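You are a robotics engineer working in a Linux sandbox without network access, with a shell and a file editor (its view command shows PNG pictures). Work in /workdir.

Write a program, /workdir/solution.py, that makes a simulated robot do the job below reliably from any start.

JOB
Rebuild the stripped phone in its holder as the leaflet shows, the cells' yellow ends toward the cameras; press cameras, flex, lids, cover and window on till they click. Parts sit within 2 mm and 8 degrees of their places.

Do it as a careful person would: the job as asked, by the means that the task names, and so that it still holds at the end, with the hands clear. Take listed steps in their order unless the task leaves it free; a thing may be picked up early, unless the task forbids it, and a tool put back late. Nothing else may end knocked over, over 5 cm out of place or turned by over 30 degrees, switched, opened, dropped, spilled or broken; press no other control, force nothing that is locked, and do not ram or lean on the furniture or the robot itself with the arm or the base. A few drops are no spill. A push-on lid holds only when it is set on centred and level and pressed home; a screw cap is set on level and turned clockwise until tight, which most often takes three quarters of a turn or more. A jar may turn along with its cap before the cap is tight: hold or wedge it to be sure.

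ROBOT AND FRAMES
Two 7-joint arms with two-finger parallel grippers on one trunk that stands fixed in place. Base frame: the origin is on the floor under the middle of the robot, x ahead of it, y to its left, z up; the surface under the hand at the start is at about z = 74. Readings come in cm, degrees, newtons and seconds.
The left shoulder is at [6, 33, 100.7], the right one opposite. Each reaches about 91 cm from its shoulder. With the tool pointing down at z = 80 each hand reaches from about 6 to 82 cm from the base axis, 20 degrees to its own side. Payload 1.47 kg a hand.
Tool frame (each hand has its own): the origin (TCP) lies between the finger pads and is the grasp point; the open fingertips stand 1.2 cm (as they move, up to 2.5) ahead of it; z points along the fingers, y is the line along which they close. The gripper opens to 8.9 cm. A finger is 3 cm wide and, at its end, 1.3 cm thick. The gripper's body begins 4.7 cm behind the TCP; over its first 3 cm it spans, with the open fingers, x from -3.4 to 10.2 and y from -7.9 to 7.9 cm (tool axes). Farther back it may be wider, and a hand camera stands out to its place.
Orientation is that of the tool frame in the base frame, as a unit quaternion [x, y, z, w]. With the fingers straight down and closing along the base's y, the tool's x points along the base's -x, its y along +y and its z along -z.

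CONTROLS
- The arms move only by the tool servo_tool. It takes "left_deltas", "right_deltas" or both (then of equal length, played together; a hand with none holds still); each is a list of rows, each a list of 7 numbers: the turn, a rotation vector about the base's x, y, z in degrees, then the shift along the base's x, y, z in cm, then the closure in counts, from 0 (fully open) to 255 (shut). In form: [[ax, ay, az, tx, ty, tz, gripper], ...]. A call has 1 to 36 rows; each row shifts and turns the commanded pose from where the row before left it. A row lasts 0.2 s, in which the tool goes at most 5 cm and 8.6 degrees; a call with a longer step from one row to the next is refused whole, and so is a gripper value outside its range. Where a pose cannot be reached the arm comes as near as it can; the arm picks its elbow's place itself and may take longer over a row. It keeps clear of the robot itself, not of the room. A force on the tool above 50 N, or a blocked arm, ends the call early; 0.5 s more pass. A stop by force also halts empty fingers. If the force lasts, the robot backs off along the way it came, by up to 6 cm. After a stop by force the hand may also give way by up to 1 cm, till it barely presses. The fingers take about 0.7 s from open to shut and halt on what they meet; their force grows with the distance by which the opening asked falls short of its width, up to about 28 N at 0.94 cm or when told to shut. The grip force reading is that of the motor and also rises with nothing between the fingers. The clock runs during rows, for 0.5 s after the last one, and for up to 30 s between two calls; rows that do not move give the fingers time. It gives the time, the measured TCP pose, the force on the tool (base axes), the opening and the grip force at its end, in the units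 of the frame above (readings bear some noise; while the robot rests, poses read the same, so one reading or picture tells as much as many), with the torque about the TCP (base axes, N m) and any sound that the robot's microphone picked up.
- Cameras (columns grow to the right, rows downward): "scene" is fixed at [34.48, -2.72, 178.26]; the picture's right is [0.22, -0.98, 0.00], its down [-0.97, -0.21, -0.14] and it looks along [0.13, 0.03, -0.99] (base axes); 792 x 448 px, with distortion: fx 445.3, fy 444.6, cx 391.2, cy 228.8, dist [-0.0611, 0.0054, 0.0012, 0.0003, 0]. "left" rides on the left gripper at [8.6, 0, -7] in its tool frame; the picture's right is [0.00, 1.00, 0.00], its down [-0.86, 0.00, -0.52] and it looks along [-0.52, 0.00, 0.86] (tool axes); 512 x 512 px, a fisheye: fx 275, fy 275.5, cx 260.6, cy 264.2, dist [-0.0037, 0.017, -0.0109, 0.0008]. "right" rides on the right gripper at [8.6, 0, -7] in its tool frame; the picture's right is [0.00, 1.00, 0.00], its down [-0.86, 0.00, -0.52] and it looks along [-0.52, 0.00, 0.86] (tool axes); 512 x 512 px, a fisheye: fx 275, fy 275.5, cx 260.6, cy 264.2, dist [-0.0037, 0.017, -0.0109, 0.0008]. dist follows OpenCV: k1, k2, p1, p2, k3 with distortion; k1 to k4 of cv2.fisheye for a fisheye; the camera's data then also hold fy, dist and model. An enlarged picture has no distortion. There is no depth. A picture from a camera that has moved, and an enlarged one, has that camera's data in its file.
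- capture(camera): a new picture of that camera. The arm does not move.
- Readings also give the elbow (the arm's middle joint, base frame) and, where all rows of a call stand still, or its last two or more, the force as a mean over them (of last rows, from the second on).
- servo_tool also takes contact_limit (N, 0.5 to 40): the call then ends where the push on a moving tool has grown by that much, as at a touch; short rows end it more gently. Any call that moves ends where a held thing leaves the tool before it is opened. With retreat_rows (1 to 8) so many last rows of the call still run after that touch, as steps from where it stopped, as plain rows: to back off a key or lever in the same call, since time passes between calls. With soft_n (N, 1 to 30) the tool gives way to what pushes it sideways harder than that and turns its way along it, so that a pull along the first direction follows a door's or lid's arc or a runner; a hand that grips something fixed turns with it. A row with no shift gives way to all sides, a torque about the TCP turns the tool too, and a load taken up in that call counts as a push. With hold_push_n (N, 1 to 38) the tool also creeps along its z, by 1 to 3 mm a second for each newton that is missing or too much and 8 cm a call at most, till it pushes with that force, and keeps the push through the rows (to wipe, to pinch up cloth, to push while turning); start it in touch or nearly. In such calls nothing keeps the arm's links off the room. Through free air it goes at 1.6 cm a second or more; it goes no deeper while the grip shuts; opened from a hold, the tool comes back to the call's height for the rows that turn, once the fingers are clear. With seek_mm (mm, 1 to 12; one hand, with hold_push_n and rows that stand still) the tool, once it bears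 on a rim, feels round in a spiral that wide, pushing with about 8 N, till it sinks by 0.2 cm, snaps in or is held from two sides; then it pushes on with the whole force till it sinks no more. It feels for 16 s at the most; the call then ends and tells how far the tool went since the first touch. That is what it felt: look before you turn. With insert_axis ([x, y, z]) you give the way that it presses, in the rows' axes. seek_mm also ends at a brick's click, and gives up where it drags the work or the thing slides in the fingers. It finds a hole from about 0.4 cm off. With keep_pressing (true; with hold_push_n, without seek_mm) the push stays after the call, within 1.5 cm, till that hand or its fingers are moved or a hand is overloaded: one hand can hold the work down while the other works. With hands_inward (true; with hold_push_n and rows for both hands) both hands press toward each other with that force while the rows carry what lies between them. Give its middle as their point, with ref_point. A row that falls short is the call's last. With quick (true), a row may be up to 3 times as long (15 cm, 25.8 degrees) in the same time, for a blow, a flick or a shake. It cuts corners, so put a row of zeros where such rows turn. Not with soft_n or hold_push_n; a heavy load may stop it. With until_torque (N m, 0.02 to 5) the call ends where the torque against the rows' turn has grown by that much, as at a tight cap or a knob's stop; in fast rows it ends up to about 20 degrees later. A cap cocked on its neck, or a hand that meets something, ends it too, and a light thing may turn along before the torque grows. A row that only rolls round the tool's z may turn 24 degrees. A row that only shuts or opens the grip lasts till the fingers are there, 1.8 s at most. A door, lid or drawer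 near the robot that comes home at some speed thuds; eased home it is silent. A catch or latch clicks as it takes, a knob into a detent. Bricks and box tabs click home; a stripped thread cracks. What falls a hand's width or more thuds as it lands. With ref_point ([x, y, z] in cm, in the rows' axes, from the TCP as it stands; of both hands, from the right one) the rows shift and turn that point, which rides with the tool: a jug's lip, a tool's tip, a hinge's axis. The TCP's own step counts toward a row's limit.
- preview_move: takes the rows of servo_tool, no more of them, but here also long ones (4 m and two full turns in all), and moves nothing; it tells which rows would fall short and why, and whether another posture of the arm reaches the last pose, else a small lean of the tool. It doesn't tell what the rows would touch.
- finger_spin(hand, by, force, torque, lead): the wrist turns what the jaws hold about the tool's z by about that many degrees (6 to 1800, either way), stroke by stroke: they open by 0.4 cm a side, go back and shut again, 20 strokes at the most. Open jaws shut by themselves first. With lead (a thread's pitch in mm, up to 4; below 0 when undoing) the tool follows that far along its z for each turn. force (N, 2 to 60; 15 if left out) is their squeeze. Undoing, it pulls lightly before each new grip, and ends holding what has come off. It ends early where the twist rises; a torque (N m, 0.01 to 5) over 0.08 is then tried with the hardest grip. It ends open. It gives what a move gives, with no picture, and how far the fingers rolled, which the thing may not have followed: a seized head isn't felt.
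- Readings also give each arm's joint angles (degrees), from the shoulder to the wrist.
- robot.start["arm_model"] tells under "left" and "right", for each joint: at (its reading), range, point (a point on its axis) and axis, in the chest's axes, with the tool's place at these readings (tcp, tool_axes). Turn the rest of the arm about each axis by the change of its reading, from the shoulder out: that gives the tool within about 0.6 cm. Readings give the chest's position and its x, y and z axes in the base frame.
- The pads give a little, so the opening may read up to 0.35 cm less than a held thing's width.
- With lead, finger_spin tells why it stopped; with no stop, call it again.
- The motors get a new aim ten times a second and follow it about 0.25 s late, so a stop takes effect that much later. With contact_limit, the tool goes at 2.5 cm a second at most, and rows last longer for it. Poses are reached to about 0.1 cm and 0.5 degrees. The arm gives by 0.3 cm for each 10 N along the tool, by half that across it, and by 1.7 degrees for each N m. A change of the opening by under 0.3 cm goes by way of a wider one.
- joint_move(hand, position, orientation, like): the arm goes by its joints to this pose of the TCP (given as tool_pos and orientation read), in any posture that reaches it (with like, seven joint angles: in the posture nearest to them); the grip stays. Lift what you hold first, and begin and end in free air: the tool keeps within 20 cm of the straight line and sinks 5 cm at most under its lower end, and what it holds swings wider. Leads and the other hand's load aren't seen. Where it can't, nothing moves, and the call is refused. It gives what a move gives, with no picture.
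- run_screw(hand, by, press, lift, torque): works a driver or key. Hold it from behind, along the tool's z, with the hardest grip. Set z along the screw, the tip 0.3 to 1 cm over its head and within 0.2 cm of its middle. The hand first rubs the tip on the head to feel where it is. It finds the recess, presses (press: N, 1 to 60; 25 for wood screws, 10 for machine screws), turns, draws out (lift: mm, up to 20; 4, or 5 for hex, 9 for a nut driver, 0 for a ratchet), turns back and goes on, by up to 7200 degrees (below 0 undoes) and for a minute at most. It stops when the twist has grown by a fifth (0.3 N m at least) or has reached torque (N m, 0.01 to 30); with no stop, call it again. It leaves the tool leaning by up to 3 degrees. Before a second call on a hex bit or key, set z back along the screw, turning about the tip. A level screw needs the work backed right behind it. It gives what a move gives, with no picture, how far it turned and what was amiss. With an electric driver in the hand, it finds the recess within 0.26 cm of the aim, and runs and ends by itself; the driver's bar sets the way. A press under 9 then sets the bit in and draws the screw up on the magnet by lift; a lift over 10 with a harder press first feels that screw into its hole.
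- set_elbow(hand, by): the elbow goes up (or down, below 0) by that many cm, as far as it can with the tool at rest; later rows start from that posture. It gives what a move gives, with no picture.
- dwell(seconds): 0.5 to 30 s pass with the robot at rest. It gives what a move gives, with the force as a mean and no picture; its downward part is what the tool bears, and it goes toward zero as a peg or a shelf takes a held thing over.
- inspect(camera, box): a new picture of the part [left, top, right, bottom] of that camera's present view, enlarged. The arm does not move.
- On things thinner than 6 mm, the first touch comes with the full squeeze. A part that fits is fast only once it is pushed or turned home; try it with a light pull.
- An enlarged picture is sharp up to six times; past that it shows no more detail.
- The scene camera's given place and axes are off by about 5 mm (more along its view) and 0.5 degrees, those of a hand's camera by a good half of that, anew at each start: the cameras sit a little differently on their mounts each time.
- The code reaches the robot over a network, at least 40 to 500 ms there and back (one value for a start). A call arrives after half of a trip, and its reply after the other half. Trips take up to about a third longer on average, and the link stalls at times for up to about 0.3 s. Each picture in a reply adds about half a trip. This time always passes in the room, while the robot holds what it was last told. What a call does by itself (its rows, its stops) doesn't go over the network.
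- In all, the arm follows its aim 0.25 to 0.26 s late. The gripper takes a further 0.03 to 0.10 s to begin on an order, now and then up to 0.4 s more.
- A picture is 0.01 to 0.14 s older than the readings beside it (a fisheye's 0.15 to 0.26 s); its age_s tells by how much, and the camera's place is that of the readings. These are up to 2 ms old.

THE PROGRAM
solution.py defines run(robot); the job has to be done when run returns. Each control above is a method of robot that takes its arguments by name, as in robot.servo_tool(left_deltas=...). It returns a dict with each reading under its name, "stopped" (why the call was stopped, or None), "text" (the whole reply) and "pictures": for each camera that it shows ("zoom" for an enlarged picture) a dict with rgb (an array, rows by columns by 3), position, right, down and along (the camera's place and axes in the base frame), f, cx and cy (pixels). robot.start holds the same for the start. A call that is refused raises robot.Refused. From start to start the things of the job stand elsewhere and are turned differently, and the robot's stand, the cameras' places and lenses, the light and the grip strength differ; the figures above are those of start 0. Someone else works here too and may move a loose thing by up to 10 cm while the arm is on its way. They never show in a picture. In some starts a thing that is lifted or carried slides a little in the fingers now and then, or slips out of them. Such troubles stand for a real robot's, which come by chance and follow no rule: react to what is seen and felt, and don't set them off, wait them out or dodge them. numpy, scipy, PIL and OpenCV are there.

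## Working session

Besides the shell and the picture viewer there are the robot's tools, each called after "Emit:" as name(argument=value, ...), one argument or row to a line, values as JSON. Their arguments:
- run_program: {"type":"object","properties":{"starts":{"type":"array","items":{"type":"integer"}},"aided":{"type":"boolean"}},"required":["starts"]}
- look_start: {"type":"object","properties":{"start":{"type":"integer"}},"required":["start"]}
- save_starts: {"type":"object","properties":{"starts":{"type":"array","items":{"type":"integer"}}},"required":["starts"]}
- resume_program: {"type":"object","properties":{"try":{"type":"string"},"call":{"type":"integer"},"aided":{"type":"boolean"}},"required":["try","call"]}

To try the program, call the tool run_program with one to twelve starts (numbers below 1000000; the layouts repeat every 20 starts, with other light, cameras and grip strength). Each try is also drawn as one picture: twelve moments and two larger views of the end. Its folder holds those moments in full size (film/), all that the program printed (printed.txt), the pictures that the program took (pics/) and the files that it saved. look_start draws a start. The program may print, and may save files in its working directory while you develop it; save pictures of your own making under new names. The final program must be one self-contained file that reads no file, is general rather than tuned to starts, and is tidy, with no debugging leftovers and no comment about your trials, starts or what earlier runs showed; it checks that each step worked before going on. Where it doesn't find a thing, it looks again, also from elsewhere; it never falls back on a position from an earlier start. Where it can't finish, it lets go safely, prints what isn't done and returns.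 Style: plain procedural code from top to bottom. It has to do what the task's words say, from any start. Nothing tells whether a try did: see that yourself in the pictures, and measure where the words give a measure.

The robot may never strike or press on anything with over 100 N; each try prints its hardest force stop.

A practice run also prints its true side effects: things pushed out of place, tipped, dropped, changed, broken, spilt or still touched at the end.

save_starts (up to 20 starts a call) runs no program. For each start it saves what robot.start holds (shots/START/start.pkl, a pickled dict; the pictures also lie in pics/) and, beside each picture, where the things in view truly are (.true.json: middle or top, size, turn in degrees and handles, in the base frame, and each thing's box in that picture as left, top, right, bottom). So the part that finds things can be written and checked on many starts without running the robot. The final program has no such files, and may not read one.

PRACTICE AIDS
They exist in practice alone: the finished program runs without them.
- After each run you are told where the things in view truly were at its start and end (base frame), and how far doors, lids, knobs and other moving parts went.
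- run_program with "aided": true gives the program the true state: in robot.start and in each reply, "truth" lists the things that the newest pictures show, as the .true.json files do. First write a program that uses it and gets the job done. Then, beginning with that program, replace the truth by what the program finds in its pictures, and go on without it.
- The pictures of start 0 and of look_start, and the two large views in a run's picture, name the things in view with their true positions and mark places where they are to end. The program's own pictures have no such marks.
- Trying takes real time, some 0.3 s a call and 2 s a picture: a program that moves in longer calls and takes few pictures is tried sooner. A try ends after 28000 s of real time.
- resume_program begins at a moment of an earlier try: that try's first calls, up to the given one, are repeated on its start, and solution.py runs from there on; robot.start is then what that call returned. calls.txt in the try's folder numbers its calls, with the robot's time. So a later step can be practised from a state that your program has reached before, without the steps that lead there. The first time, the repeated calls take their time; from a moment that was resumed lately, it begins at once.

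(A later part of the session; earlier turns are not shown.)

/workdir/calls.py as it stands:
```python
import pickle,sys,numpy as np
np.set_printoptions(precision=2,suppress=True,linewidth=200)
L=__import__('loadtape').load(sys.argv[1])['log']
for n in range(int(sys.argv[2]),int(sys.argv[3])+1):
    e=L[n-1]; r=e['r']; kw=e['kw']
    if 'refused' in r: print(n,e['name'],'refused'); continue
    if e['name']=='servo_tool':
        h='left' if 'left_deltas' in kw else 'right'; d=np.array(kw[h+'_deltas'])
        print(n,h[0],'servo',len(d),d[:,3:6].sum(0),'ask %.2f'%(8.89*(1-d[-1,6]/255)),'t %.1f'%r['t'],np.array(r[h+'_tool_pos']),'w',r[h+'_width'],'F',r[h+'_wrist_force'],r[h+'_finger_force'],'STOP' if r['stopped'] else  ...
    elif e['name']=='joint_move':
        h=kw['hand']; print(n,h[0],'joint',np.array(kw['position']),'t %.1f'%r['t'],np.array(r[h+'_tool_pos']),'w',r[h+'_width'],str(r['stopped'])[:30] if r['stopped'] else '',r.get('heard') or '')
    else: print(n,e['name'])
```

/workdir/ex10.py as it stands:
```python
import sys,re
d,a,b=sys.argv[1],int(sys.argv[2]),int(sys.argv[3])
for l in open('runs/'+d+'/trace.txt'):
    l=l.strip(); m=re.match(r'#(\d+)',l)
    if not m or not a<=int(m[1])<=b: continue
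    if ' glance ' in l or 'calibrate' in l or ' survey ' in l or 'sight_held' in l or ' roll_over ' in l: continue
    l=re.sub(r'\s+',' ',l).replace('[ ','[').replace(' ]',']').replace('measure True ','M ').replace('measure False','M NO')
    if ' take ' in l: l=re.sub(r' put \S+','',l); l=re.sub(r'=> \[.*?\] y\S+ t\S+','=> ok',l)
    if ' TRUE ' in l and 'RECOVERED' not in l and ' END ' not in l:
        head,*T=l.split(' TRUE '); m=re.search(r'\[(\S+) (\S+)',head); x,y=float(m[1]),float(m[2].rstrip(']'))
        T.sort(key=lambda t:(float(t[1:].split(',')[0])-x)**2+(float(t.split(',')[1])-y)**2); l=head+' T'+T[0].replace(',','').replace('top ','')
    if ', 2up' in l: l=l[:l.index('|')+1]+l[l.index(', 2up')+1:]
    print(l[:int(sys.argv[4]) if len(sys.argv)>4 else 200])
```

```bash
cd /workdir && python3 ex10.py 042_start222 75 175 190; echo; python3 ex10.py 042_start222 660 700 190; echo; python3 ex10.py 042_start226 415 445 190; python3 ex10.py 042_start226 640 690 190; echo; python3 ex10.py 042_start228 315 350 190
```

```text
#75 M speaker lid [58.98 -16.95 75.14] y154.0 t2.0 raised | 2up 0.90 z1.1 t2
#79 M front camera [58.29 -23.01 74.01] y56.9 t0.0 flat | up 0.97 z0.0 t0
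#83 M NO copper lid [41.6 -3.87 74.14] y-0.9 t6.9 raised | 2up 0.22 z0.1 t37
#89 M NO window [54.38 10.44 74.02] y65.7 t3.2 raised | 2up 0.28 z-0.2 t27
#99 take speaker lid right take 90 off 0.00 w 2.2 room 0.51/0.00 depth 0.51 gap 0.00 lean 0 slant 1 => ok w 2.26 depth 0.49
#106 lay_down speaker lid [52.49 -24.04 81.61] y-140.0 t0.0
#113 M NO copper lid [45.67 -3.84 74.08] y-0.3 t7.8 raised | 2up 0.19 z-0.2 t2
#117 take cover right take 0 off 0.00 w 5.9 room 1.27/0.00 depth 0.74 gap 0.00 lean 0 slant 4 => None w 6.68
#125 M cover [49.2 -35.46 74.01] y173.1 t0.0 flat | up 0.96 z0.1 t1
#131 M flex [33.81 -34.59 73.94] y61.3 t2.7 raised | 2up 0.94 z-0.1 t3
#138 M NO copper lid [32.19 -36.77 73.54] y60.3 t4.9 raised | 2up 0.14 z-0.2 t41
#148 take flex right take 180 off 0.00 w 1.0 room 0.48/0.00 depth 0.48 gap 0.00 lean 0 slant 3 => ok w 0.95 depth 0.46
#155 lay_down flex [36.49 -38.04 81.61] y-120.0 t0.0
#167 M flex [36.51 -37.84 74.01] y60.0 t0.0 flat | 2up 0.91 z0.1 t1
#173 M NO copper lid [38.22 -36.21 72.92] y149.8 t4.7 raised | 2up 0.32 z-0.1 t25

#670 M cover [49.22 -35.47 74.01] y173.0 t0.0 flat | up 0.86 z0.0 t1
#679 take cover right take 0 off 0.00 w 5.9 room 0.95/0.00 depth 0.60 gap 0.00 lean 0 slant 0 => ok w 5.92 depth 0.70
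#686 lay_down cover [54.49 -26.04 81.61] y180.0 t0.0
#694 M copper lid [53.24 -35.78 74.01] y-8.0 t0.0 flat | 2up 0.78 z0.2 t1

#421 M flex [58.89 -26.75 74.01] y24.3 t0.0 flat | up 0.98 z-0.1 t0
#429 take flex right take 0 off 0.00 w 1.0 room 0.55/0.00 depth 0.55 gap 0.00 lean -4 slant 0 => ok w 1.00 depth 0.40
#438 lay_down flex [54.5 -23.95 81.61] y-160.0 t0.0
#441 M flex [54.55 -23.93 74.01] y19.8 t0.0 flat | up 0.99 z0.0 t0
#640 M window [62.68 7.42 74.01] y30.6 t0.0 flat | up 0.94 z0.1 t0
#648 take window right take 270 off 0.00 w 3.8 room 0.40/0.32 depth 0.40 gap 0.08 lean 0 slant 0 => ok w 3.82 depth 0.41
#650 joint_move stopped: the held thing left the tool; the commanded pose is now the measured one
#658 look_for window [50.53 0.16 74.01]: window upside down 0.26 [48.9 -8.] z3.3; window upside down 0.19 [49.5 -5.6] z4.3; window on its side 0.19 [43.9 -4.7] z2.7
#658 lay_down window [45. -34. 104.] y-90.0 t0.0
#663 changed_patches [(2292, [5.7, 2.3], [4.0, 2.8])]
#668 M window [48.85 -7.84 77.79] y1.8 t3.7 raised | 2up 0.64 z3.8 t4, 2down 0.77 z3.8 t5, 2side 0.23 z1.8 t8
#675 take window right take 270 off 0.00 w 3.8 room 0.63/0.00 depth 0.54 gap 0.00 lean 0 slant 0 => ok w 3.80 depth 0.52
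#681 lay_down window [50.5 0.05 81.61] y-80.0 t0.0
#684 changed_patches []
#689 M window [50.53 0.26 74.01] y9.8 t0.0 flat | 2up 0.92 z0.1 t1, 2down 0.90 z0.1 t0, 2side 0.35 z-0.1 t1

#322 press [3.55 1.82] 12 drag None clicks 1
#322 settle SETTLED zoom camera True
#328 M wide camera [35.22 4.8 73.99] y73.5 t0.0 flat | up 0.95 z0.1 t0
#331 take wide camera right take 180 off 0.00 w 1.5 room 0.70/0.16 depth 0.45 gap 0.29 lean 0 slant 0 => None w 1.95
#339 M NO wide camera [35.22 4.8 73.99] y73.5 t0.0 flat | 2up 0.01 z0.4 t2
#346 M wide camera [43.7 9.96 73.99] y68.4 t0.0 flat | up 0.95 z-0.0 t0
```

Emit:
run_program(
  starts=[234,235,236,237,238,239,240,241,242,246,250,252],
)

```text
start 234: the program ran to its end; ended at 840 s after 574 calls; force stops 0; side effects: none; picture: runs/043_start234/film.png
truly, at the start (base frame, cm): battery cell middle [43.7, 17.9, 74.3], turned 40.0 degrees; battery cell middle [33.2, 29.0, 74.3], turned 145.0 degrees; earpiece middle [59.1, -7.9, 74.3], turned -142.0 degrees; main board middle [27.2, 11.3, 74.3], turned 70.0 degrees; usb board middle [55.7, -18.2, 74.3], turned 171.0 degrees; loudspeaker middle [25.5, -10.8, 74.3], turned -149.0 degrees; vibration motor middle [53.3, 11.8, 74.3], turned 3.0 degrees; front camera middle [50.6, 18.7, 74.3], turned 17.0 degrees; wide camera middle [41.6, -15.5, 74.4], turned -69.0 degrees; zoom camera middle [43.1, 31.2, 74.4], turned 7.0 degrees; flex bridge middle [25.7, -3.6, 74.3], turned 160.0 degrees; copper shield lid middle [49.8, -14.2, 74.2], turned 94.0 degrees; speaker lid middle [34.7, 12.9, 74.2], turned -115.0 degrees; teal back cover middle [32.8, -23.1, 74.5], turned 108.0 degrees; camera window middle [44.6, -28.0, 74.2], turned -26.0 degrees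; parts rest middle [53.5, 0.0, 74.5], turned -90.0 degrees
truly, at the end (base frame, cm): battery cell middle [37.6, 1.4, 76.9], turned -90.0 degrees; battery cell middle [37.6, -1.4, 76.9], turned -90.0 degrees; earpiece middle [44.1, -0.2, 76.9], turned -90.0 degrees; main board middle [42.0, -1.0, 76.9], turned -90.0 degrees; usb board middle [33.5, 0.1, 76.9], turned -90.0 degrees; loudspeaker middle [33.5, -1.8, 76.9], turned -90.0 degrees; wide camera middle [43.7, 1.8, 77.0], turned -179.0 degrees; zoom camera middle [42.0, 1.8, 77.0], turned -1.0 degrees; flex bridge middle [37.5, 0.0, 77.1], turned -90.0 degrees; copper shield lid middle [42.2, -1.3, 77.1], turned 90.0 degrees; speaker lid middle [33.5, -1.8, 77.1], turned -90.0 degrees; teal back cover middle [38.5, 0.0, 77.1], turned -90.0 degrees; camera window middle [43.0, 1.8, 77.6], turned 90.0 degrees; laminating mould middle [33.0, 62.5, 76.6], turned -90.0 degrees; end guide middle [33.0, 42.6, 75.1], turned -94.0 degrees; end guide middle [26.8, 42.5, 75.1], turned -87.0 degrees
cpu 88 calls 574 t 840

start 235: the program ran to its end; ended at 900 s after 601 calls; force stops 0; side effects: none; picture: runs/043_start235/film.png
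truly, at the start (base frame, cm): battery cell middle [34.3, 6.5, 74.3], turned 131.0 degrees; battery cell middle [44.1, -1.9, 74.3], turned 63.0 degrees; earpiece middle [35.2, 13.8, 74.3], turned 112.0 degrees; main board middle [29.4, -14.5, 74.3], turned -138.0 degrees; usb board middle [50.8, -27.5, 74.3], turned 114.0 degrees; loudspeaker middle [36.4, -6.5, 74.3], turned 35.0 degrees; vibration motor middle [35.6, -22.5, 74.3], turned 163.0 degrees; front camera middle [49.0, 3.2, 74.3], turned 125.0 degrees; wide camera middle [31.9, 0.0, 74.4], turned 98.0 degrees; zoom camera middle [53.6, -4.9, 74.4], turned -41.0 degrees; flex bridge middle [32.8, -43.5, 74.3], turned -16.0 degrees; copper shield lid middle [41.1, 4.8, 74.2], turned 53.0 degrees; speaker lid middle [40.9, 13.2, 74.2], turned 80.0 degrees; teal back cover middle [45.9, -41.7, 74.5], turned 133.0 degrees; camera window middle [34.3, 5.6, 74.8], turned -1.0 degrees; end guide middle [44.2, 27.5, 75.1], turned -88.0 degrees
truly, at the end (base frame, cm): battery cell middle [42.6, -16.4, 76.9], turned -90.0 degrees; battery cell middle [42.5, -13.6, 76.9], turned -90.0 degrees; earpiece middle [49.1, -15.2, 76.9], turned 89.0 degrees; main board middle [47.0, -15.9, 76.9], turned -90.0 degrees; usb board middle [38.5, -14.8, 76.9], turned -90.0 degrees; loudspeaker middle [38.5, -16.9, 76.9], turned -90.0 degrees; vibration motor middle [38.3, -13.0, 76.9], turned 146.0 degrees; front camera middle [49.1, -17.0, 76.9], turned 179.0 degrees; wide camera middle [48.8, -13.2, 77.0], turned -90.0 degrees; zoom camera middle [47.1, -13.2, 77.0], turned -90.0 degrees; flex bridge middle [42.5, -15.0, 77.1], turned 90.0 degrees; copper shield lid middle [47.2, -16.2, 77.1], turned 90.0 degrees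; speaker lid middle [38.5, -16.9, 77.1], turned 90.0 degrees; teal back cover middle [43.5, -15.0, 77.1], turned -90.0 degrees; camera window middle [48.0, -13.2, 77.6], turned -90.0 degrees; laminating mould middle [38.0, 47.5, 76.6], turned -90.0 degrees
cpu 100 calls 601 t 900

start 236: the program ran to its end; ended at 957 s after 583 calls; force stops 0; side effects: none; picture: runs/043_start236/film.png
truly, at the start (base frame, cm): battery cell middle [35.8, -14.4, 74.3], turned -95.0 degrees; battery cell middle [25.3, 9.9, 74.3], turned -10.0 degrees; earpiece middle [22.8, 4.5, 74.3], turned 143.0 degrees; main board middle [39.9, 15.8, 74.3], turned -114.0 degrees; usb board middle [41.1, 10.4, 74.3], turned 34.0 degrees; loudspeaker middle [50.7, -15.4, 74.3], turned -88.0 degrees; vibration motor middle [59.3, 11.1, 74.3], turned -116.0 degrees; front camera middle [31.4, 20.0, 74.3], turned 20.0 degrees; wide camera middle [39.7, 26.3, 74.4], turned 23.0 degrees; zoom camera middle [46.0, 22.2, 74.4], turned -141.0 degrees; flex bridge middle [43.7, -19.7, 74.3], turned 175.0 degrees; copper shield lid middle [26.6, 4.0, 74.2], turned -177.0 degrees; speaker lid middle [31.7, 4.2, 75.4], turned 35.0 degrees; teal back cover middle [34.3, -24.0, 74.5], turned 50.0 degrees; camera window middle [49.9, 15.6, 74.2], turned -127.0 degrees; parts rest middle [53.5, 0.0, 74.5], turned -90.0 degrees
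truly, at the end (base frame, cm): battery cell middle [37.6, -1.4, 76.9], turned -90.0 degrees; battery cell middle [37.5, 1.4, 76.9], turned -90.0 degrees; earpiece middle [44.1, -0.2, 76.9], turned 90.0 degrees; main board middle [42.0, -1.0, 76.9], turned -90.0 degrees; usb board middle [33.5, 0.2, 76.9], turned -90.0 degrees; loudspeaker middle [33.5, -1.9, 76.9], turned -90.0 degrees; front camera middle [44.0, -2.1, 76.9], turned 90.0 degrees; wide camera middle [43.7, 1.8, 77.0], turned 180.0 degrees; zoom camera middle [42.1, 1.8, 77.0], turned -1.0 degrees; flex bridge middle [37.5, 0.0, 77.1], turned 90.0 degrees; copper shield lid middle [42.2, -1.3, 77.1], turned -90.0 degrees; speaker lid middle [33.5, -1.9, 77.1], turned 90.0 degrees; teal back cover middle [38.5, 0.0, 77.1], turned -90.0 degrees; camera window middle [42.9, 1.8, 77.6], turned -90.0 degrees; laminating mould middle [33.0, 62.5, 76.6], turned -90.0 degrees; end guide middle [33.0, 42.5, 75.1], turned -94.0 degrees
cpu 96 calls 583 t 957

start 237: the program ran to its end; ended at 1127 s after 664 calls; force stops 0; side effects: none; picture: runs/043_start237/film.png
truly, at the start (base frame, cm): battery cell middle [61.7, 8.3, 74.3], turned -142.0 degrees; battery cell middle [59.4, 25.0, 74.3], turned 43.0 degrees; earpiece middle [35.9, 7.1, 74.5], turned -68.0 degrees; main board middle [39.3, 22.1, 74.3], turned -117.0 degrees; usb board middle [55.1, -16.9, 74.3], turned -53.0 degrees; loudspeaker middle [73.5, -3.4, 74.3], turned -92.0 degrees; vibration motor middle [41.6, -18.1, 74.3], turned 97.0 degrees; front camera middle [35.5, 1.4, 74.3], turned -32.0 degrees; wide camera middle [45.2, 10.5, 74.4], turned -169.0 degrees; zoom camera middle [46.8, -17.1, 74.4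], turned 124.0 degrees; flex bridge middle [57.9, -29.4, 74.3], turned 172.0 degrees; copper shield lid middle [44.5, 4.9, 74.2], turned 126.0 degrees; speaker lid middle [41.1, -13.4, 74.2], turned 161.0 degrees; teal back cover middle [44.7, -31.1, 74.5], turned 34.0 degrees; camera window middle [34.1, 7.2, 74.2], turned 158.0 degrees; end guide middle [43.0, 37.6, 75.1], turned -94.0 degrees
truly, at the end (base frame, cm): battery cell middle [47.6, -6.3, 76.9], turned -90.0 degrees; battery cell middle [47.6, -3.6, 76.9], turned -90.0 degrees; earpiece middle [54.1, -5.2, 76.9], turned 90.0 degrees; main board middle [52.0, -5.9, 76.9], turned -90.0 degrees; usb board middle [43.5, -4.8, 76.9], turned -90.0 degrees; loudspeaker middle [43.5, -6.8, 76.9], turned -90.0 degrees; vibration motor middle [43.3, -3.0, 76.9], turned 77.0 degrees; front camera middle [54.1, -7.0, 76.9], turned 180.0 degrees; wide camera middle [53.8, -3.2, 77.0], turned 0.0 degrees; zoom camera middle [52.1, -3.2, 77.0], turned 91.0 degrees; flex bridge middle [47.5, -5.0, 77.1], turned 90.0 degrees; copper shield lid middle [52.2, -6.2, 77.1], turned 90.0 degrees; speaker lid middle [43.5, -6.8, 77.1], turned -91.0 degrees; teal back cover middle [48.5, -5.0, 77.1], turned -90.0 degrees; camera window middle [52.9, -3.1, 77.6], turned 90.0 degrees; laminating mould middle [43.0, 57.5, 76.6], turned -90.0 degrees
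cpu 119 calls 664 t 1127

start 238: the program ran to its end; ended at 1028 s after 661 calls; force stops 0; side effects: none; picture: runs/043_start238/film.png
truly, at the start (base frame, cm): battery cell middle [61.4, 4.7, 74.3], turned 36.0 degrees; battery cell middle [24.0, -7.0, 74.3], turned 167.0 degrees; earpiece middle [28.2, 7.9, 74.3], turned -8.0 degrees; main board middle [54.0, 12.7, 74.3], turned -97.0 degrees; usb board middle [43.9, -15.7, 74.3], turned -18.0 degrees; loudspeaker middle [44.2, -28.4, 74.3], turned 81.0 degrees; vibration motor middle [25.7, -14.6, 74.3], turned -165.0 degrees; front camera middle [40.1, 20.4, 74.3], turned -127.0 degrees; wide camera middle [50.9, -18.0, 74.4], turned -167.0 degrees; zoom camera middle [32.4, 2.9, 74.4], turned 28.0 degrees; flex bridge middle [61.1, -17.7, 74.3], turned 55.0 degrees; copper shield lid middle [40.0, 6.2, 74.2], turned -15.0 degrees; speaker lid middle [30.7, -13.2, 74.2], turned -141.0 degrees; teal back cover middle [29.7, -26.0, 74.5], turned 62.0 degrees; camera window middle [47.6, -9.2, 74.9], turned -118.0 degrees; thumb nut middle [53.0, 32.7, 74.8], turned 90.0 degrees
truly, at the end (base frame, cm): battery cell middle [37.6, -6.4, 76.9], turned -90.0 degrees; battery cell middle [37.6, -3.6, 76.9], turned -90.0 degrees; earpiece middle [44.1, -5.2, 76.9], turned -90.0 degrees; main board middle [42.0, -5.9, 76.9], turned -90.0 degrees; usb board middle [33.5, -4.8, 76.9], turned -90.0 degrees; loudspeaker middle [33.5, -6.8, 76.9], turned 90.0 degrees; vibration motor middle [33.3, -3.0, 76.9], turned 143.0 degrees; front camera middle [44.1, -7.0, 76.9], turned 91.0 degrees; wide camera middle [43.8, -3.2, 77.0], turned 0.0 degrees; zoom camera middle [42.1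, -3.2, 77.0], turned 0.0 degrees; flex bridge middle [37.5, -5.0, 77.1], turned -90.0 degrees; copper shield lid middle [42.2, -6.2, 77.1], turned 90.0 degrees; speaker lid middle [33.5, -6.8, 77.1], turned -90.0 degrees; teal back cover middle [38.5, -5.0, 77.1], turned -90.0 degrees; camera window middle [42.9, -3.2, 77.6], turned -89.0 degrees; laminating mould middle [33.0, 57.5, 76.6], turned -90.0 degrees
cpu 111 calls 661 t 1028

start 239: the program ran to its end; ended at 1217 s after 806 calls; force stops 0; side effects: none; picture: runs/043_start239/film.png
truly, at the start (base frame, cm): battery cell middle [24.2, 0.8, 74.3], turned -164.0 degrees; battery cell middle [37.8, 10.4, 74.3], turned -74.0 degrees; earpiece middle [45.8, 16.6, 74.3], turned 43.0 degrees; main board middle [28.8, 16.2, 74.3], turned 164.0 degrees; usb board middle [41.0, -17.1, 74.3], turned -108.0 degrees; loudspeaker middle [48.1, 7.2, 74.3], turned 22.0 degrees; vibration motor middle [47.4, -11.6, 74.3], turned 62.0 degrees; front camera middle [28.2, 8.8, 74.3], turned -159.0 degrees; wide camera middle [29.8, -16.7, 74.4], turned -103.0 degrees; zoom camera middle [62.5, -2.8, 74.4], turned 134.0 degrees; flex bridge middle [43.3, -24.0, 74.3], turned -30.0 degrees; copper shield lid middle [38.6, -9.5, 75.4], turned 159.0 degrees; speaker lid middle [24.4, 4.5, 74.5], turned -110.0 degrees; teal back cover middle [40.5, -37.8, 74.5], turned 80.0 degrees; camera window middle [36.1, 1.2, 74.9], turned -46.0 degrees; parts rest middle [53.5, -5.0, 74.5], turned -90.0 degrees
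truly, at the end (base frame, cm): battery cell middle [37.5, -3.6, 76.9], turned -90.0 degrees; battery cell middle [37.5, -6.4, 76.9], turned -90.0 degrees; earpiece middle [44.1, -5.2, 76.9], turned -90.0 degrees; main board middle [42.0, -5.9, 76.9], turned -90.0 degrees; usb board middle [33.5, -4.8, 76.9], turned -90.0 degrees; loudspeaker middle [33.5, -6.8, 76.9], turned 90.0 degrees; vibration motor middle [33.3, -3.0, 76.9], turned 104.0 degrees; front camera middle [44.1, -7.0, 76.9], turned 90.0 degrees; wide camera middle [43.8, -3.2, 77.0], turned 90.0 degrees; zoom camera middle [42.1, -3.2, 77.0], turned 90.0 degrees; flex bridge middle [37.5, -5.0, 77.1], turned -90.0 degrees; copper shield lid middle [42.2, -6.2, 77.1], turned 90.0 degrees; speaker lid middle [33.5, -6.8, 77.1], turned 90.0 degrees; teal back cover middle [38.5, -5.0, 77.1], turned -90.0 degrees; camera window middle [42.9, -3.2, 77.6], turned -90.0 degrees; laminating mould middle [33.0, 57.5, 76.6], turned -90.0 degrees
cpu 153 calls 806 t 1216

start 240: the program ran to its end; ended at 1099 s after 685 calls; force stops 0; side effects: none; picture: runs/043_start240/film.png
truly, at the start (base frame, cm): battery cell middle [50.4, -20.3, 74.3], turned 76.0 degrees; battery cell middle [48.6, 17.2, 74.3], turned -134.0 degrees; earpiece middle [73.3, -13.8, 74.3], turned -9.0 degrees; main board middle [66.1, 20.4, 74.3], turned 138.0 degrees; usb board middle [54.8, 19.4, 74.3], turned 140.0 degrees; loudspeaker middle [40.8, 0.5, 74.3], turned 135.0 degrees; vibration motor middle [43.1, -14.0, 74.3], turned 133.0 degrees; front camera middle [65.0, -20.2, 74.3], turned 32.0 degrees; wide camera middle [57.1, -13.8, 74.4], turned -172.0 degrees; zoom camera middle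 [43.9, 24.8, 74.4], turned 138.0 degrees; flex bridge middle [63.3, -12.5, 74.3], turned 46.0 degrees; copper shield lid middle [41.0, 1.7, 74.6], turned -139.0 degrees; speaker lid middle [49.4, 9.0, 74.2], turned 138.0 degrees; teal back cover middle [64.5, -28.8, 74.5], turned 87.0 degrees; camera window middle [72.6, -19.9, 74.2], turned 155.0 degrees; end guide middle [48.0, 42.6, 75.1], turned -94.0 degrees
truly, at the end (base frame, cm): battery cell middle [52.5, -1.4, 76.9], turned -90.0 degrees; battery cell middle [52.6, 1.4, 76.9], turned -90.0 degrees; earpiece middle [59.1, -0.1, 76.9], turned -90.0 degrees; main board middle [57.0, -0.9, 76.9], turned -90.0 degrees; usb board middle [48.4, 0.2, 76.9], turned -90.0 degrees; loudspeaker middle [48.5, -1.8, 76.9], turned 90.0 degrees; vibration motor middle [48.3, 2.0, 76.9], turned 162.0 degrees; front camera middle [59.1, -2.0, 76.9], turned 90.0 degrees; wide camera middle [58.7, 1.8, 77.0], turned 90.0 degrees; zoom camera middle [57.0, 1.8, 77.0], turned 180.0 degrees; flex bridge middle [52.5, 0.0, 77.1], turned 90.0 degrees; copper shield lid middle [57.2, -1.2, 77.1], turned -90.0 degrees; speaker lid middle [48.5, -1.8, 77.1], turned -90.0 degrees; teal back cover middle [53.5, 0.0, 77.1], turned -90.0 degrees; camera window middle [57.9, 1.9, 77.6], turned 88.0 degrees; laminating mould middle [48.0, 62.5, 76.6], turned -90.0 degrees
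cpu 118 calls 685 t 1099

start 241: the program ran to its end; ended at 1139 s after 676 calls; force stops 0; side effects: none; picture: runs/043_start241/film.png
truly, at the start (base frame, cm): battery cell middle [45.7, 0.6, 74.3], turned -35.0 degrees; battery cell middle [49.7, 8.9, 74.3], turned -89.0 degrees; earpiece middle [38.4, 15.0, 74.3], turned 98.0 degrees; main board middle [61.0, -7.9, 74.3], turned -18.0 degrees; usb board middle [35.9, -34.4, 74.3], turned -162.0 degrees; loudspeaker middle [53.3, -29.3, 74.3], turned -102.0 degrees; vibration motor middle [43.8, 12.9, 74.3], turned 42.0 degrees; front camera middle [24.4, -14.3, 74.3], turned 79.0 degrees; wide camera middle [22.6, 4.8, 74.4], turned -138.0 degrees; zoom camera middle [56.5, 0.5, 74.4], turned 8.0 degrees; flex bridge middle [30.3, -0.5, 74.3], turned -64.0 degrees; copper shield lid middle [45.9, -18.3, 74.2], turned -41.0 degrees; speaker lid middle [41.9, -22.8, 74.2], turned 89.0 degrees; teal back cover middle [41.7, -43.7, 74.5], turned -108.0 degrees; camera window middle [49.6, -42.5, 74.8], turned -50.0 degrees; thumb nut middle [53.0, 27.7, 74.8], turned 90.0 degrees
truly, at the end (base frame, cm): battery cell middle [37.6, -11.4, 76.9], turned -90.0 degrees; battery cell middle [37.6, -8.6, 76.9], turned -90.0 degrees; earpiece middle [44.1, -10.2, 76.9], turned 90.0 degrees; main board middle [42.0, -10.9, 76.9], turned -90.0 degrees; usb board middle [33.4, -9.9, 76.9], turned -90.0 degrees; loudspeaker middle [33.5, -11.8, 76.9], turned -91.0 degrees; vibration motor middle [33.3, -8.0, 76.9], turned 45.0 degrees; front camera middle [44.1, -12.0, 76.9], turned 90.0 degrees; wide camera middle [43.8, -8.2, 77.0], turned 90.0 degrees; zoom camera middle [42.1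, -8.2, 77.0], turned -89.0 degrees; flex bridge middle [37.5, -10.0, 77.1], turned -90.0 degrees; copper shield lid middle [42.2, -11.2, 77.1], turned 90.0 degrees; speaker lid middle [33.5, -11.8, 77.1], turned 89.0 degrees; teal back cover middle [38.5, -10.0, 77.1], turned -90.0 degrees; camera window middle [42.9, -8.2, 77.6], turned 90.0 degrees; laminating mould middle [33.0, 52.5, 76.6], turned -90.0 degrees
cpu 112 calls 676 t 1139

start 242: the program ran to its end; ended at 981 s after 695 calls; force stops 0; side effects: none; picture: runs/043_start242/film.png
truly, at the start (base frame, cm): battery cell middle [32.6, -5.9, 74.3], turned 158.0 degrees; battery cell middle [54.2, 9.7, 74.3], turned 156.0 degrees; earpiece middle [42.7, -19.9, 74.3], turned -108.0 degrees; main board middle [36.5, 8.0, 74.3], turned 42.0 degrees; usb board middle [49.4, -19.2, 74.3], turned -86.0 degrees; loudspeaker middle [39.1, -19.8, 74.3], turned 69.0 degrees; vibration motor middle [54.7, -5.8, 74.3], turned 47.0 degrees; front camera middle [58.3, -23.0, 74.3], turned -33.0 degrees; wide camera middle [36.9, 3.2, 74.4], turned 42.0 degrees; zoom camera middle [61.4, 12.6, 74.4], turned 102.0 degrees; flex bridge middle [33.8, -34.6, 74.3], turned -29.0 degrees; speaker lid middle [58.9, -16.9, 75.3], turned 64.0 degrees; teal back cover middle [47.1, -33.1, 74.8], turned 80.0 degrees; camera window middle [45.8, -35.0, 74.2], turned -162.0 degrees; parts rest middle [60.5, -10.8, 74.5], turned -96.0 degrees; end guide middle [38.0, 32.6, 75.1], turned -94.0 degrees
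truly, at the end (base frame, cm): battery cell middle [42.5, -8.6, 76.9], turned -90.0 degrees; battery cell middle [42.6, -11.4, 76.9], turned -90.0 degrees; earpiece middle [49.1, -10.2, 76.9], turned -90.0 degrees; main board middle [46.9, -11.0, 76.9], turned -90.0 degrees; usb board middle [38.5, -9.9, 76.9], turned -90.0 degrees; loudspeaker middle [38.5, -11.8, 76.9], turned 90.0 degrees; wide camera middle [48.8, -8.2, 77.0], turned -90.0 degrees; flex bridge middle [42.5, -10.0, 77.1], turned -90.0 degrees; speaker lid middle [38.5, -11.8, 77.1], turned 90.0 degrees; teal back cover middle [43.5, -10.0, 77.1], turned -90.0 degrees; camera window middle [48.0, -8.2, 77.6], turned -90.0 degrees; laminating mould middle [38.0, 52.5, 76.6], turned -90.0 degrees; bare display middle [56.3, 60.5, 75.2], turned -88.0 degrees; cover glass middle [56.3, 51.5, 75.2], turned -92.0 degrees; end guide middle [31.8, 32.5, 75.1], turned -87.0 degrees; sheet rest middle [56.3, 65.0, 74.5], turned -90.0 degrees
cpu 124 calls 695 t 981

start 246: the program ran to its end; ended at 1145 s after 662 calls; force stops 0; side effects: none; picture: runs/043_start246/film.png
truly, at the start (base frame, cm): battery cell middle [41.3, 19.5, 74.3], turned 40.0 degrees; battery cell middle [52.9, 5.0, 74.3], turned 4.0 degrees; earpiece middle [47.9, 7.9, 74.3], turned -76.0 degrees; main board middle [48.8, 13.5, 74.3], turned 176.0 degrees; usb board middle [41.9, -22.5, 74.3], turned 170.0 degrees; loudspeaker middle [51.9, -24.1, 74.3], turned -114.0 degrees; vibration motor middle [64.5, -14.8, 74.3], turned -37.0 degrees; front camera middle [46.5, 3.1, 74.3], turned -178.0 degrees; wide camera middle [36.9, -0.1, 74.4], turned -124.0 degrees; zoom camera middle [51.2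, 17.0, 74.4], turned 177.0 degrees; flex bridge middle [58.9, -26.9, 74.3], turned 114.0 degrees; copper shield lid middle [50.7, 25.7, 74.2], turned -58.0 degrees; speaker lid middle [52.1, -7.6, 74.8], turned 178.0 degrees; teal back cover middle [38.6, -35.3, 74.5], turned -39.0 degrees; camera window middle [62.7, 7.4, 74.2], turned -59.0 degrees; end guide middle [44.2, 32.5, 75.1], turned -88.0 degrees
truly, at the end (base frame, cm): battery cell middle [42.6, -8.6, 76.9], turned -90.0 degrees; battery cell middle [42.5, -11.3, 76.9], turned -90.0 degrees; earpiece middle [49.1, -10.2, 76.9], turned -90.0 degrees; main board middle [46.9, -10.9, 76.9], turned -90.0 degrees; usb board middle [38.4, -9.8, 76.9], turned -90.0 degrees; loudspeaker middle [38.5, -11.8, 76.9], turned -90.0 degrees; vibration motor middle [38.3, -8.0, 76.9], turned -122.0 degrees; front camera middle [49.1, -12.0, 76.9], turned -90.0 degrees; wide camera middle [48.8, -8.2, 77.0], turned 0.0 degrees; zoom camera middle [47.1, -8.2, 77.0], turned 91.0 degrees; flex bridge middle [42.5, -10.0, 77.1], turned 90.0 degrees; copper shield lid middle [47.1, -11.2, 77.1], turned -91.0 degrees; speaker lid middle [38.5, -11.8, 77.1], turned -90.0 degrees; teal back cover middle [43.5, -10.0, 77.1], turned -90.0 degrees; camera window middle [47.9, -8.1, 77.6], turned 90.0 degrees; laminating mould middle [38.0, 52.5, 76.6], turned -90.0 degrees
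cpu 98 calls 662 t 1144

start 250: the program ran to its end; ended at 1390 s after 712 calls; force stops 0; side effects: none; picture: runs/043_start250/film.png
truly, at the start (base frame, cm): battery cell middle [35.1, -21.8, 74.3], turned -180.0 degrees; battery cell middle [37.7, 11.1, 74.3], turned 112.0 degrees; earpiece middle [37.4, 20.8, 74.3], turned 18.0 degrees; main board middle [55.4, 19.5, 74.3], turned -39.0 degrees; usb board middle [32.4, -15.3, 74.3], turned 135.0 degrees; loudspeaker middle [31.4, 3.7, 74.3], turned -88.0 degrees; vibration motor middle [46.5, 17.4, 74.3], turned -50.0 degrees; front camera middle [32.5, -5.1, 74.3], turned 46.0 degrees; wide camera middle [42.0, 1.6, 74.4], turned -99.0 degrees; zoom camera middle [43.1, 7.3, 74.4], turned -9.0 degrees; flex bridge middle [49.9, -17.0, 74.9], turned -174.0 degrees; copper shield lid middle [29.8, -20.3, 74.2], turned -106.0 degrees; speaker lid middle [50.1, -18.6, 74.2], turned -12.0 degrees; teal back cover middle [47.8, -30.0, 74.5], turned -132.0 degrees; camera window middle [57.9, -37.4, 74.2], turned 164.0 degrees; thumb nut middle [58.0, 27.7, 74.8], turned 90.0 degrees
truly, at the end (base frame, cm): battery cell middle [42.6, -11.4, 76.9], turned -90.0 degrees; battery cell middle [42.6, -8.6, 76.9], turned -90.0 degrees; earpiece middle [49.1, -10.2, 76.9], turned 90.0 degrees; main board middle [46.9, -10.9, 76.9], turned -90.0 degrees; usb board middle [38.4, -9.8, 76.9], turned -90.0 degrees; loudspeaker middle [38.5, -11.8, 76.9], turned -90.0 degrees; vibration motor middle [38.3, -8.0, 76.9], turned -50.0 degrees; front camera middle [49.1, -12.0, 76.9], turned 90.0 degrees; wide camera middle [48.8, -8.2, 77.0], turned 90.0 degrees; zoom camera middle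 [47.1, -8.2, 77.0], turned -179.0 degrees; flex bridge middle [42.5, -10.0, 77.1], turned 90.0 degrees; speaker lid middle [38.5, -11.8, 77.1], turned 90.0 degrees; teal back cover middle [43.5, -10.0, 77.1], turned -90.0 degrees; camera window middle [48.0, -8.2, 77.6], turned 90.0 degrees; laminating mould middle [38.0, 52.5, 76.6], turned -90.0 degrees; bare display middle [56.3, 60.5, 75.2], turned -88.0 degrees
cpu 119 calls 712 t 1390

start 252: the program ran to its end; ended at 1010 s after 622 calls; force stops 0; side effects: none; picture: runs/043_start252/film.png
truly, at the start (base frame, cm): battery cell middle [36.0, 26.7, 74.3], turned -107.0 degrees; battery cell middle [34.4, 6.3, 74.3], turned -145.0 degrees; earpiece middle [40.4, 18.1, 74.3], turned -77.0 degrees; main board middle [35.4, -13.9, 74.3], turned 116.0 degrees; usb board middle [51.7, -18.5, 74.3], turned 32.0 degrees; loudspeaker middle [58.4, -16.1, 74.3], turned -101.0 degrees; vibration motor middle [43.6, -16.4, 74.3], turned -95.0 degrees; front camera middle [51.1, 21.4, 74.3], turned 35.0 degrees; wide camera middle [49.5, 7.6, 74.4], turned -27.0 degrees; zoom camera middle [50.2, 12.5, 74.4], turned 103.0 degrees; flex bridge middle [50.0, -24.9, 74.3], turned -135.0 degrees; copper shield lid middle [36.8, 24.4, 74.6], turned 90.0 degrees; speaker lid middle [44.4, -17.8, 74.5], turned 8.0 degrees; teal back cover middle [51.4, -35.0, 74.5], turned 73.0 degrees; camera window middle [35.9, -27.7, 74.2], turned 82.0 degrees; parts rest middle [58.5, -5.0, 74.5], turned -90.0 degrees
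truly, at the end (base frame, cm): battery cell middle [42.5, -3.6, 76.9], turned -90.0 degrees; battery cell middle [42.6, -6.3, 76.9], turned -90.0 degrees; earpiece middle [49.1, -5.2, 76.9], turned -90.0 degrees; main board middle [46.9, -5.9, 76.9], turned -90.0 degrees; usb board middle [38.4, -4.8, 76.9], turned -90.0 degrees; loudspeaker middle [38.5, -6.8, 76.9], turned 90.0 degrees; vibration motor middle [38.3, -3.0, 76.9], turned -124.0 degrees; wide camera middle [48.8, -3.2, 77.0], turned 90.0 degrees; zoom camera middle [47.1, -3.2, 77.0], turned 92.0 degrees; flex bridge middle [42.5, -5.0, 77.1], turned -90.0 degrees; copper shield lid middle [47.1, -6.2, 77.1], turned -90.0 degrees; speaker lid middle [38.5, -6.8, 77.1], turned 90.0 degrees; teal back cover middle [43.5, -5.0, 77.1], turned -90.0 degrees; camera window middle [48.0, -3.2, 77.6], turned -90.0 degrees; laminating mould middle [38.0, 57.5, 76.6], turned -90.0 degrees; end guide middle [31.8, 37.5, 75.1], turned -87.0 degrees
cpu 113 calls 622 t 1010
```

```bash
cd /workdir && python3 summ.py 043
```

```text
043_start234 ok 15 cpu 88 calls 574 t 840 |  #567 drag [4.38
043_start235 ok 15 cpu 100 calls 601 t 900 |  #89 aside window
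043_start236 ok 15 cpu 96 calls 583 t 957 |  #79 aside speaker
043_start237 ok 15 cpu 119 calls 664 t 1127 |  #83 drag [-12.45; #227 aside earpiece; #433 aside loudspeaker
043_start238 ok 15 cpu 111 calls 661 t 1028 |  #85 slip; #94 search window; #94 aside window; #403 drag [-5.46
043_start239 ok 15 cpu 153 calls 806 t 1216 |  #100 aside copper; #111 drag [-2.62; #134 aside speaker; #196 takefail cell; #420 aside wide; #730 aside window
043_start240 ok 15 cpu 118 calls 685 t 1099 |  #85 aside copper; #678 drag [4.1
043_start241 ok 15 cpu 112 calls 676 t 1139 |  #96 aside window; #336 takefail wide
043_start242 ok 15 cpu 124 calls 695 t 981 |  #98 aside speaker; #120 aside cover
043_start246 ok 15 cpu 98 calls 662 t 1144 |  #84 aside speaker; #436 takefail flex; #460 aside flex
043_start250 ok 15 cpu 119 calls 712 t 1390 |  #111 aside flex; #327 slip; #331 search main; #505 drag [-4.86
043_start252 ok 15 cpu 113 calls 622 t 1010 |  #102 aside copper; #110 takefail speaker
```

```bash
cd /workdir && sed -n '/^#55[0-9]/,$p' runs/043_start234/trace.txt | sed 's/  */ /g' | cut -c1-160 | tail -12; echo; python3 ex10.py 043_start239 395 425 170; python3 ex10.py 043_start239 700 745 170; echo;  python3 ex10.py 043_start237 410 440 170; echo; python3 ex10.py 043_start246 425 465 170; echo; python3 ex10.py 043_start241 325 355 170;
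```

```text
#553 sight_held [0.04 0.01 0.23] y180.0 t0.1 slid 0.02 0.79
#555 sight_held [0.02 0.07 0.1 ] y180.0 t0.3 slid 0.02 0.78
#561 sight_seated window [-0.06 0.15 0.23] y-0.3 t0.7 0.68
 #565 servo_tool heard: snap | stopped in row 14: TOUCH
#567 press [4.38 1.97] 3 drag [ 0.06 -0.15 -0. ] clicks 1
#572 press [4.44 1.81] 12 drag None clicks 1
#572 settle SETTLED window True
cpu 88 calls 574 t 840

#395 press [3.55 1.82] 12 drag None clicks 1
#395 settle SETTLED zoom camera True
#400 M wide camera [29.82 -16.75 73.98] y76.8 t0.0 flat | up 0.90 z0.0 t0
#409 take wide camera left take 0 off 0.00 w 1.5 room 0.70/0.16 depth 0.45 gap 0.29 lean 0 slant 0 => ok w 1.52 depth 0.41
#420 lay_down wide camera [43.51 5.04 81.58] y20.0 t0.0
#423 M wide camera [43.64 4.88 73.98] y19.6 t0.0 flat | up 0.92 z0.1 t0
#700 press [5.12 0.] 12 drag None clicks 1
#705 press [-5.12 -0.] 12 drag None clicks 1
#705 settle SETTLED cover True
#714 M window [34.88 1.55 73.98] y27.5 t0.0 flat | 2up 0.89 z0.0 t1
#723 take window right take 270 off -1.46 w 3.8 room 0.40/0.00 depth 0.40 gap 0.00 lean 0 slant 0 => ok w 3.79 depth 0.42
#730 lay_down window [31.51 5.04 81.58] y140.0 t0.0
#733 M window [30.44 5.96 73.98] y50.0 t0.0 flat | up 0.93 z-0.0 t0
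#741 take window right take 180 off 0.00 w 2.1 room 0.40/0.32 depth 0.40 gap 0.08 lean 0 slant 0 => ok w 2.07 depth 0.40

#412 sight_seated motor [0.02 0.02 0.03] y0.0 t0.9 0.97
#412 settle SETTLED motor True
#417 M loudspeaker [73.52 -3.36 73.95] y-2.5 t0.0 flat | up 0.94 z0.1 t0
#426 take loudspeaker right take 0 off -0.69 w 1.4 room 0.50/0.00 depth 0.50 gap 0.00 lean -4 slant 0 => ok w 1.40 depth 0.28
#433 lay_down loudspeaker [59.54 -17.06 81.55] y-20.0 t0.0
#437 M loudspeaker [60.11 -17.36 73.95] y160.2 t0.0 flat | up 0.95 z-0.1 t1

#430 M flex [58.98 -26.83 74.01] y24.3 t0.0 flat | up 0.97 z0.0 t0
#436 take flex right take 0 off 0.00 w 1.0 room 0.55/0.00 depth 0.55 gap 0.00 lean -4 slant 0 => None w 0.59
#444 M flex [58.9 -26.7 74.01] y24.4 t0.0 flat | up 0.98 z-0.1 t1
#452 take flex right take 180 off 3.45 w 1.0 room 0.55/0.00 depth 0.55 gap 0.00 lean 0 slant 0 => ok w 0.99 depth 0.49
#460 lay_down flex [52.48 -30. 81.61] y120.0 t0.0
#463 M flex [54.15 -32.88 74.01] y120.4 t0.0 flat | up 0.99 z-0.0 t0

#328 press [3.55 1.83] 12 drag None clicks 1
#328 settle SETTLED zoom camera True
#333 M wide camera [22.56 4.68 73.98] y42.4 t0.0 flat | up 0.94 z-0.0 t0
#336 take wide camera right take 180 off 0.00 w 1.5 room 0.70/0.16 depth 0.45 gap 0.29 lean 0 slant 0 => None w 2.04
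#344 M NO wide camera [22.56 4.68 73.98] y42.4 t0.0 flat | 2up 0.01 z0.3 t2
#352 M wide camera [29.59 8.65 73.98] y43.5 t0.0 flat | up 0.94 z0.1 t0
```

```bash
cd /workdir && awk '/^#400 /,/^#445 /' runs/043_start239/trace.txt | sed 's/  */ /g' | cut -c1-200 | head -14; python3 calls.py runs/043_start239 408 421; echo; awk '/^#421 /,/^#440 /' runs/042_start226/trace.txt | sed 's/  */ /g' | cut -c1-200 | head -4;  python3 calls.py runs/043_start246 431 438
```

```text
#400 measure True wide camera [ 29.82 -16.75 73.98] y76.8 t0.0 flat | up 0.90 z0.0 t0 
#409 take wide camera left take 0 put 0 off 0.00 w 1.5 room 0.70/0.16 depth 0.45 gap 0.29 lean 0 slant 0 => [ 0.04 0. -2.79] y0.5 t0.2 w 1.52 depth 0.41
#413 sight_held [-0.25 0.02 0.55] y0.1 t0.8 slid 0.17 0.73
#420 lay_down wide camera [43.51 5.04 81.58] y20.0 t0.0
#423 measure True wide camera [43.64 4.88 73.98] y19.6 t0.0 flat | up 0.92 z0.1 t0 
#432 take wide camera left take 90 put 0 off 0.00 w 1.5 room 0.70/0.16 depth 0.45 gap 0.29 lean 0 slant 0 => [ 0.06 -0. -2.78] y-89.9 t0.3 w 1.49 depth 0.42
#436 sight_held [-0.09 0.04 0.38] y-89.8 t0.7 slid 0.02 0.86
#438 sight_held [-0. -0.07 0.56] y-90.2 t0.9 slid 0.01 0.87
#440 sight_held [0.01 0.03 0.54] y-89.7 t0.8 slid 0.01 0.87
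#442 sight_held [0.08 0.05 0.23] y-89.8 t0.6 slid 0.01 0.86
#448 sight_seated wide camera [ 0. -0. 0.14] y-0.1 t0.1 0.91
 #452 servo_tool heard: snap | stopped in row 19: TOUCH
#453 press [5.25 1.82] 12 drag None clicks 1
#453 settle SETTLED wide camera True
408 l servo 5 [0.  0.  1.2] ask 1.05 t 640.0 [ 29.71 -16.87  78.  ] w 1.52 F [-0.1, 0.8, 0.6] 10.8  
409 inspect
410 l servo 2 [0.   0.   3.65] ask 1.05 t 641.2 [ 29.71 -16.48  81.57] w 1.52 F [0.4, 0.5, -0.1] 10.7  
411 l joint [43.73 -3.15 81.58] t 643.9 [43.68 -3.24 81.56] w 1.52  
412 l servo 5 [ 0.    0.   -1.68] ask 1.05 t 645.5 [43.74 -3.19 80.03] w 1.52 F [-0.8, 0.0, -0.2] 10.8  
413 inspect
414 l servo 1 [0.   0.   1.68] ask 1.05 t 647.1 [43.76 -3.19 81.56] w 1.52 F [-0.3, -0.1, 0.1] 11.0  
415 l joint [43.51  5.04 81.58] t 648.9 [43.38  4.83 81.51] w 1.52  
416 l servo 3 [ 0.    0.   -2.81] ask 1.05 t 650.7 [43.53  5.05 78.62] w 1.52 F [-0.9, 0.4, -0.6] 10.6  
417 l servo 21 [ 0.  0. -3.] ask 1.05 t 654.1 [43.74  4.79 77.05] w 1.52 F [0.5, 0.0, 0.6] 10.6 STOP 
418 l servo 3 [0. 0. 0.] ask 1.92 t 656.5 [43.57  5.07 76.89] w 1.97 F [0.4, -1.0, 0.0] 0.0  
419 l servo 2 [0. 0. 1.] ask 1.92 t 657.5 [43.42  5.01 77.99] w 1.97 F [0.1, 0.3, -0.1] 0.0  
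420 l servo 2 [0.   0.   3.53] ask 1.92 t 658.5 [43.51  5.   81.43] w 1.97 F [-0.3, -0.2, 0.2] 0.1  
421 l joint [43.55  5.05 81.58] t 661.5 [43.72  5.03 81.64] w 1.97  

#421 measure True flex [ 58.89 -26.75 74.01] y24.3 t0.0 flat | up 0.98 z-0.1 t0 
#429 take flex right take 0 put None off 0.00 w 1.0 room 0.55/0.00 depth 0.55 gap 0.00 lean -4 slant 0 => [ 0.02 0.01 -2.63] y-0.0 t3.7 w 1.00 depth 0.40
#438 lay_down flex [ 54.5 -23.95 81.61] y-160.0 t0.0
#441 measure True flex [ 54.55 -23.93 74.01] y19.8 t0.0 flat | up 0.99 z0.0 t0 
431 r servo 1 [0.06 0.07 0.  ] ask 1.50 t 732.1 [ 58.82 -27.    81.59] w 1.54 F [0.2, -0.3, -0.1] 0.1  
432 r servo 9 [ 0.    0.   -3.97] ask 1.50 t 734.7 [ 58.97 -27.    77.53] w 1.54 F [-0.1, 0.2, -0.3] 0.0  
433 inspect
434 r servo 1 [-0.3   0.13  0.  ] ask 1.50 t 736.3 [ 58.6  -26.75  77.62] w 1.54 F [0.0, 0.2, -0.2] 0.0  
435 r servo 14 [ 0.    0.   -1.28] ask 1.50 t 739.0 [ 58.56 -26.89  77.02] w 1.54 F [0.5, 0.0, 0.3] 0.1 STOP 
436 r servo 8 [0. 0. 0.] ask 0.55 t 742.0 [ 58.47 -26.85  77.23] w 0.59 F [-1.0, -0.2, 1.4] 0.5  
437 r servo 3 [0. 0. 0.] ask 0.99 t 743.5 [ 58.52 -26.71  77.15] w 0.99 F [-0.3, 0.4, 0.3] 0.1  
438 r servo 2 [0. 0. 1.] ask 0.99 t 744.7 [ 58.56 -26.78  78.13] w 0.99 F [0.6, 0.3, -0.5] 0.0  
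```

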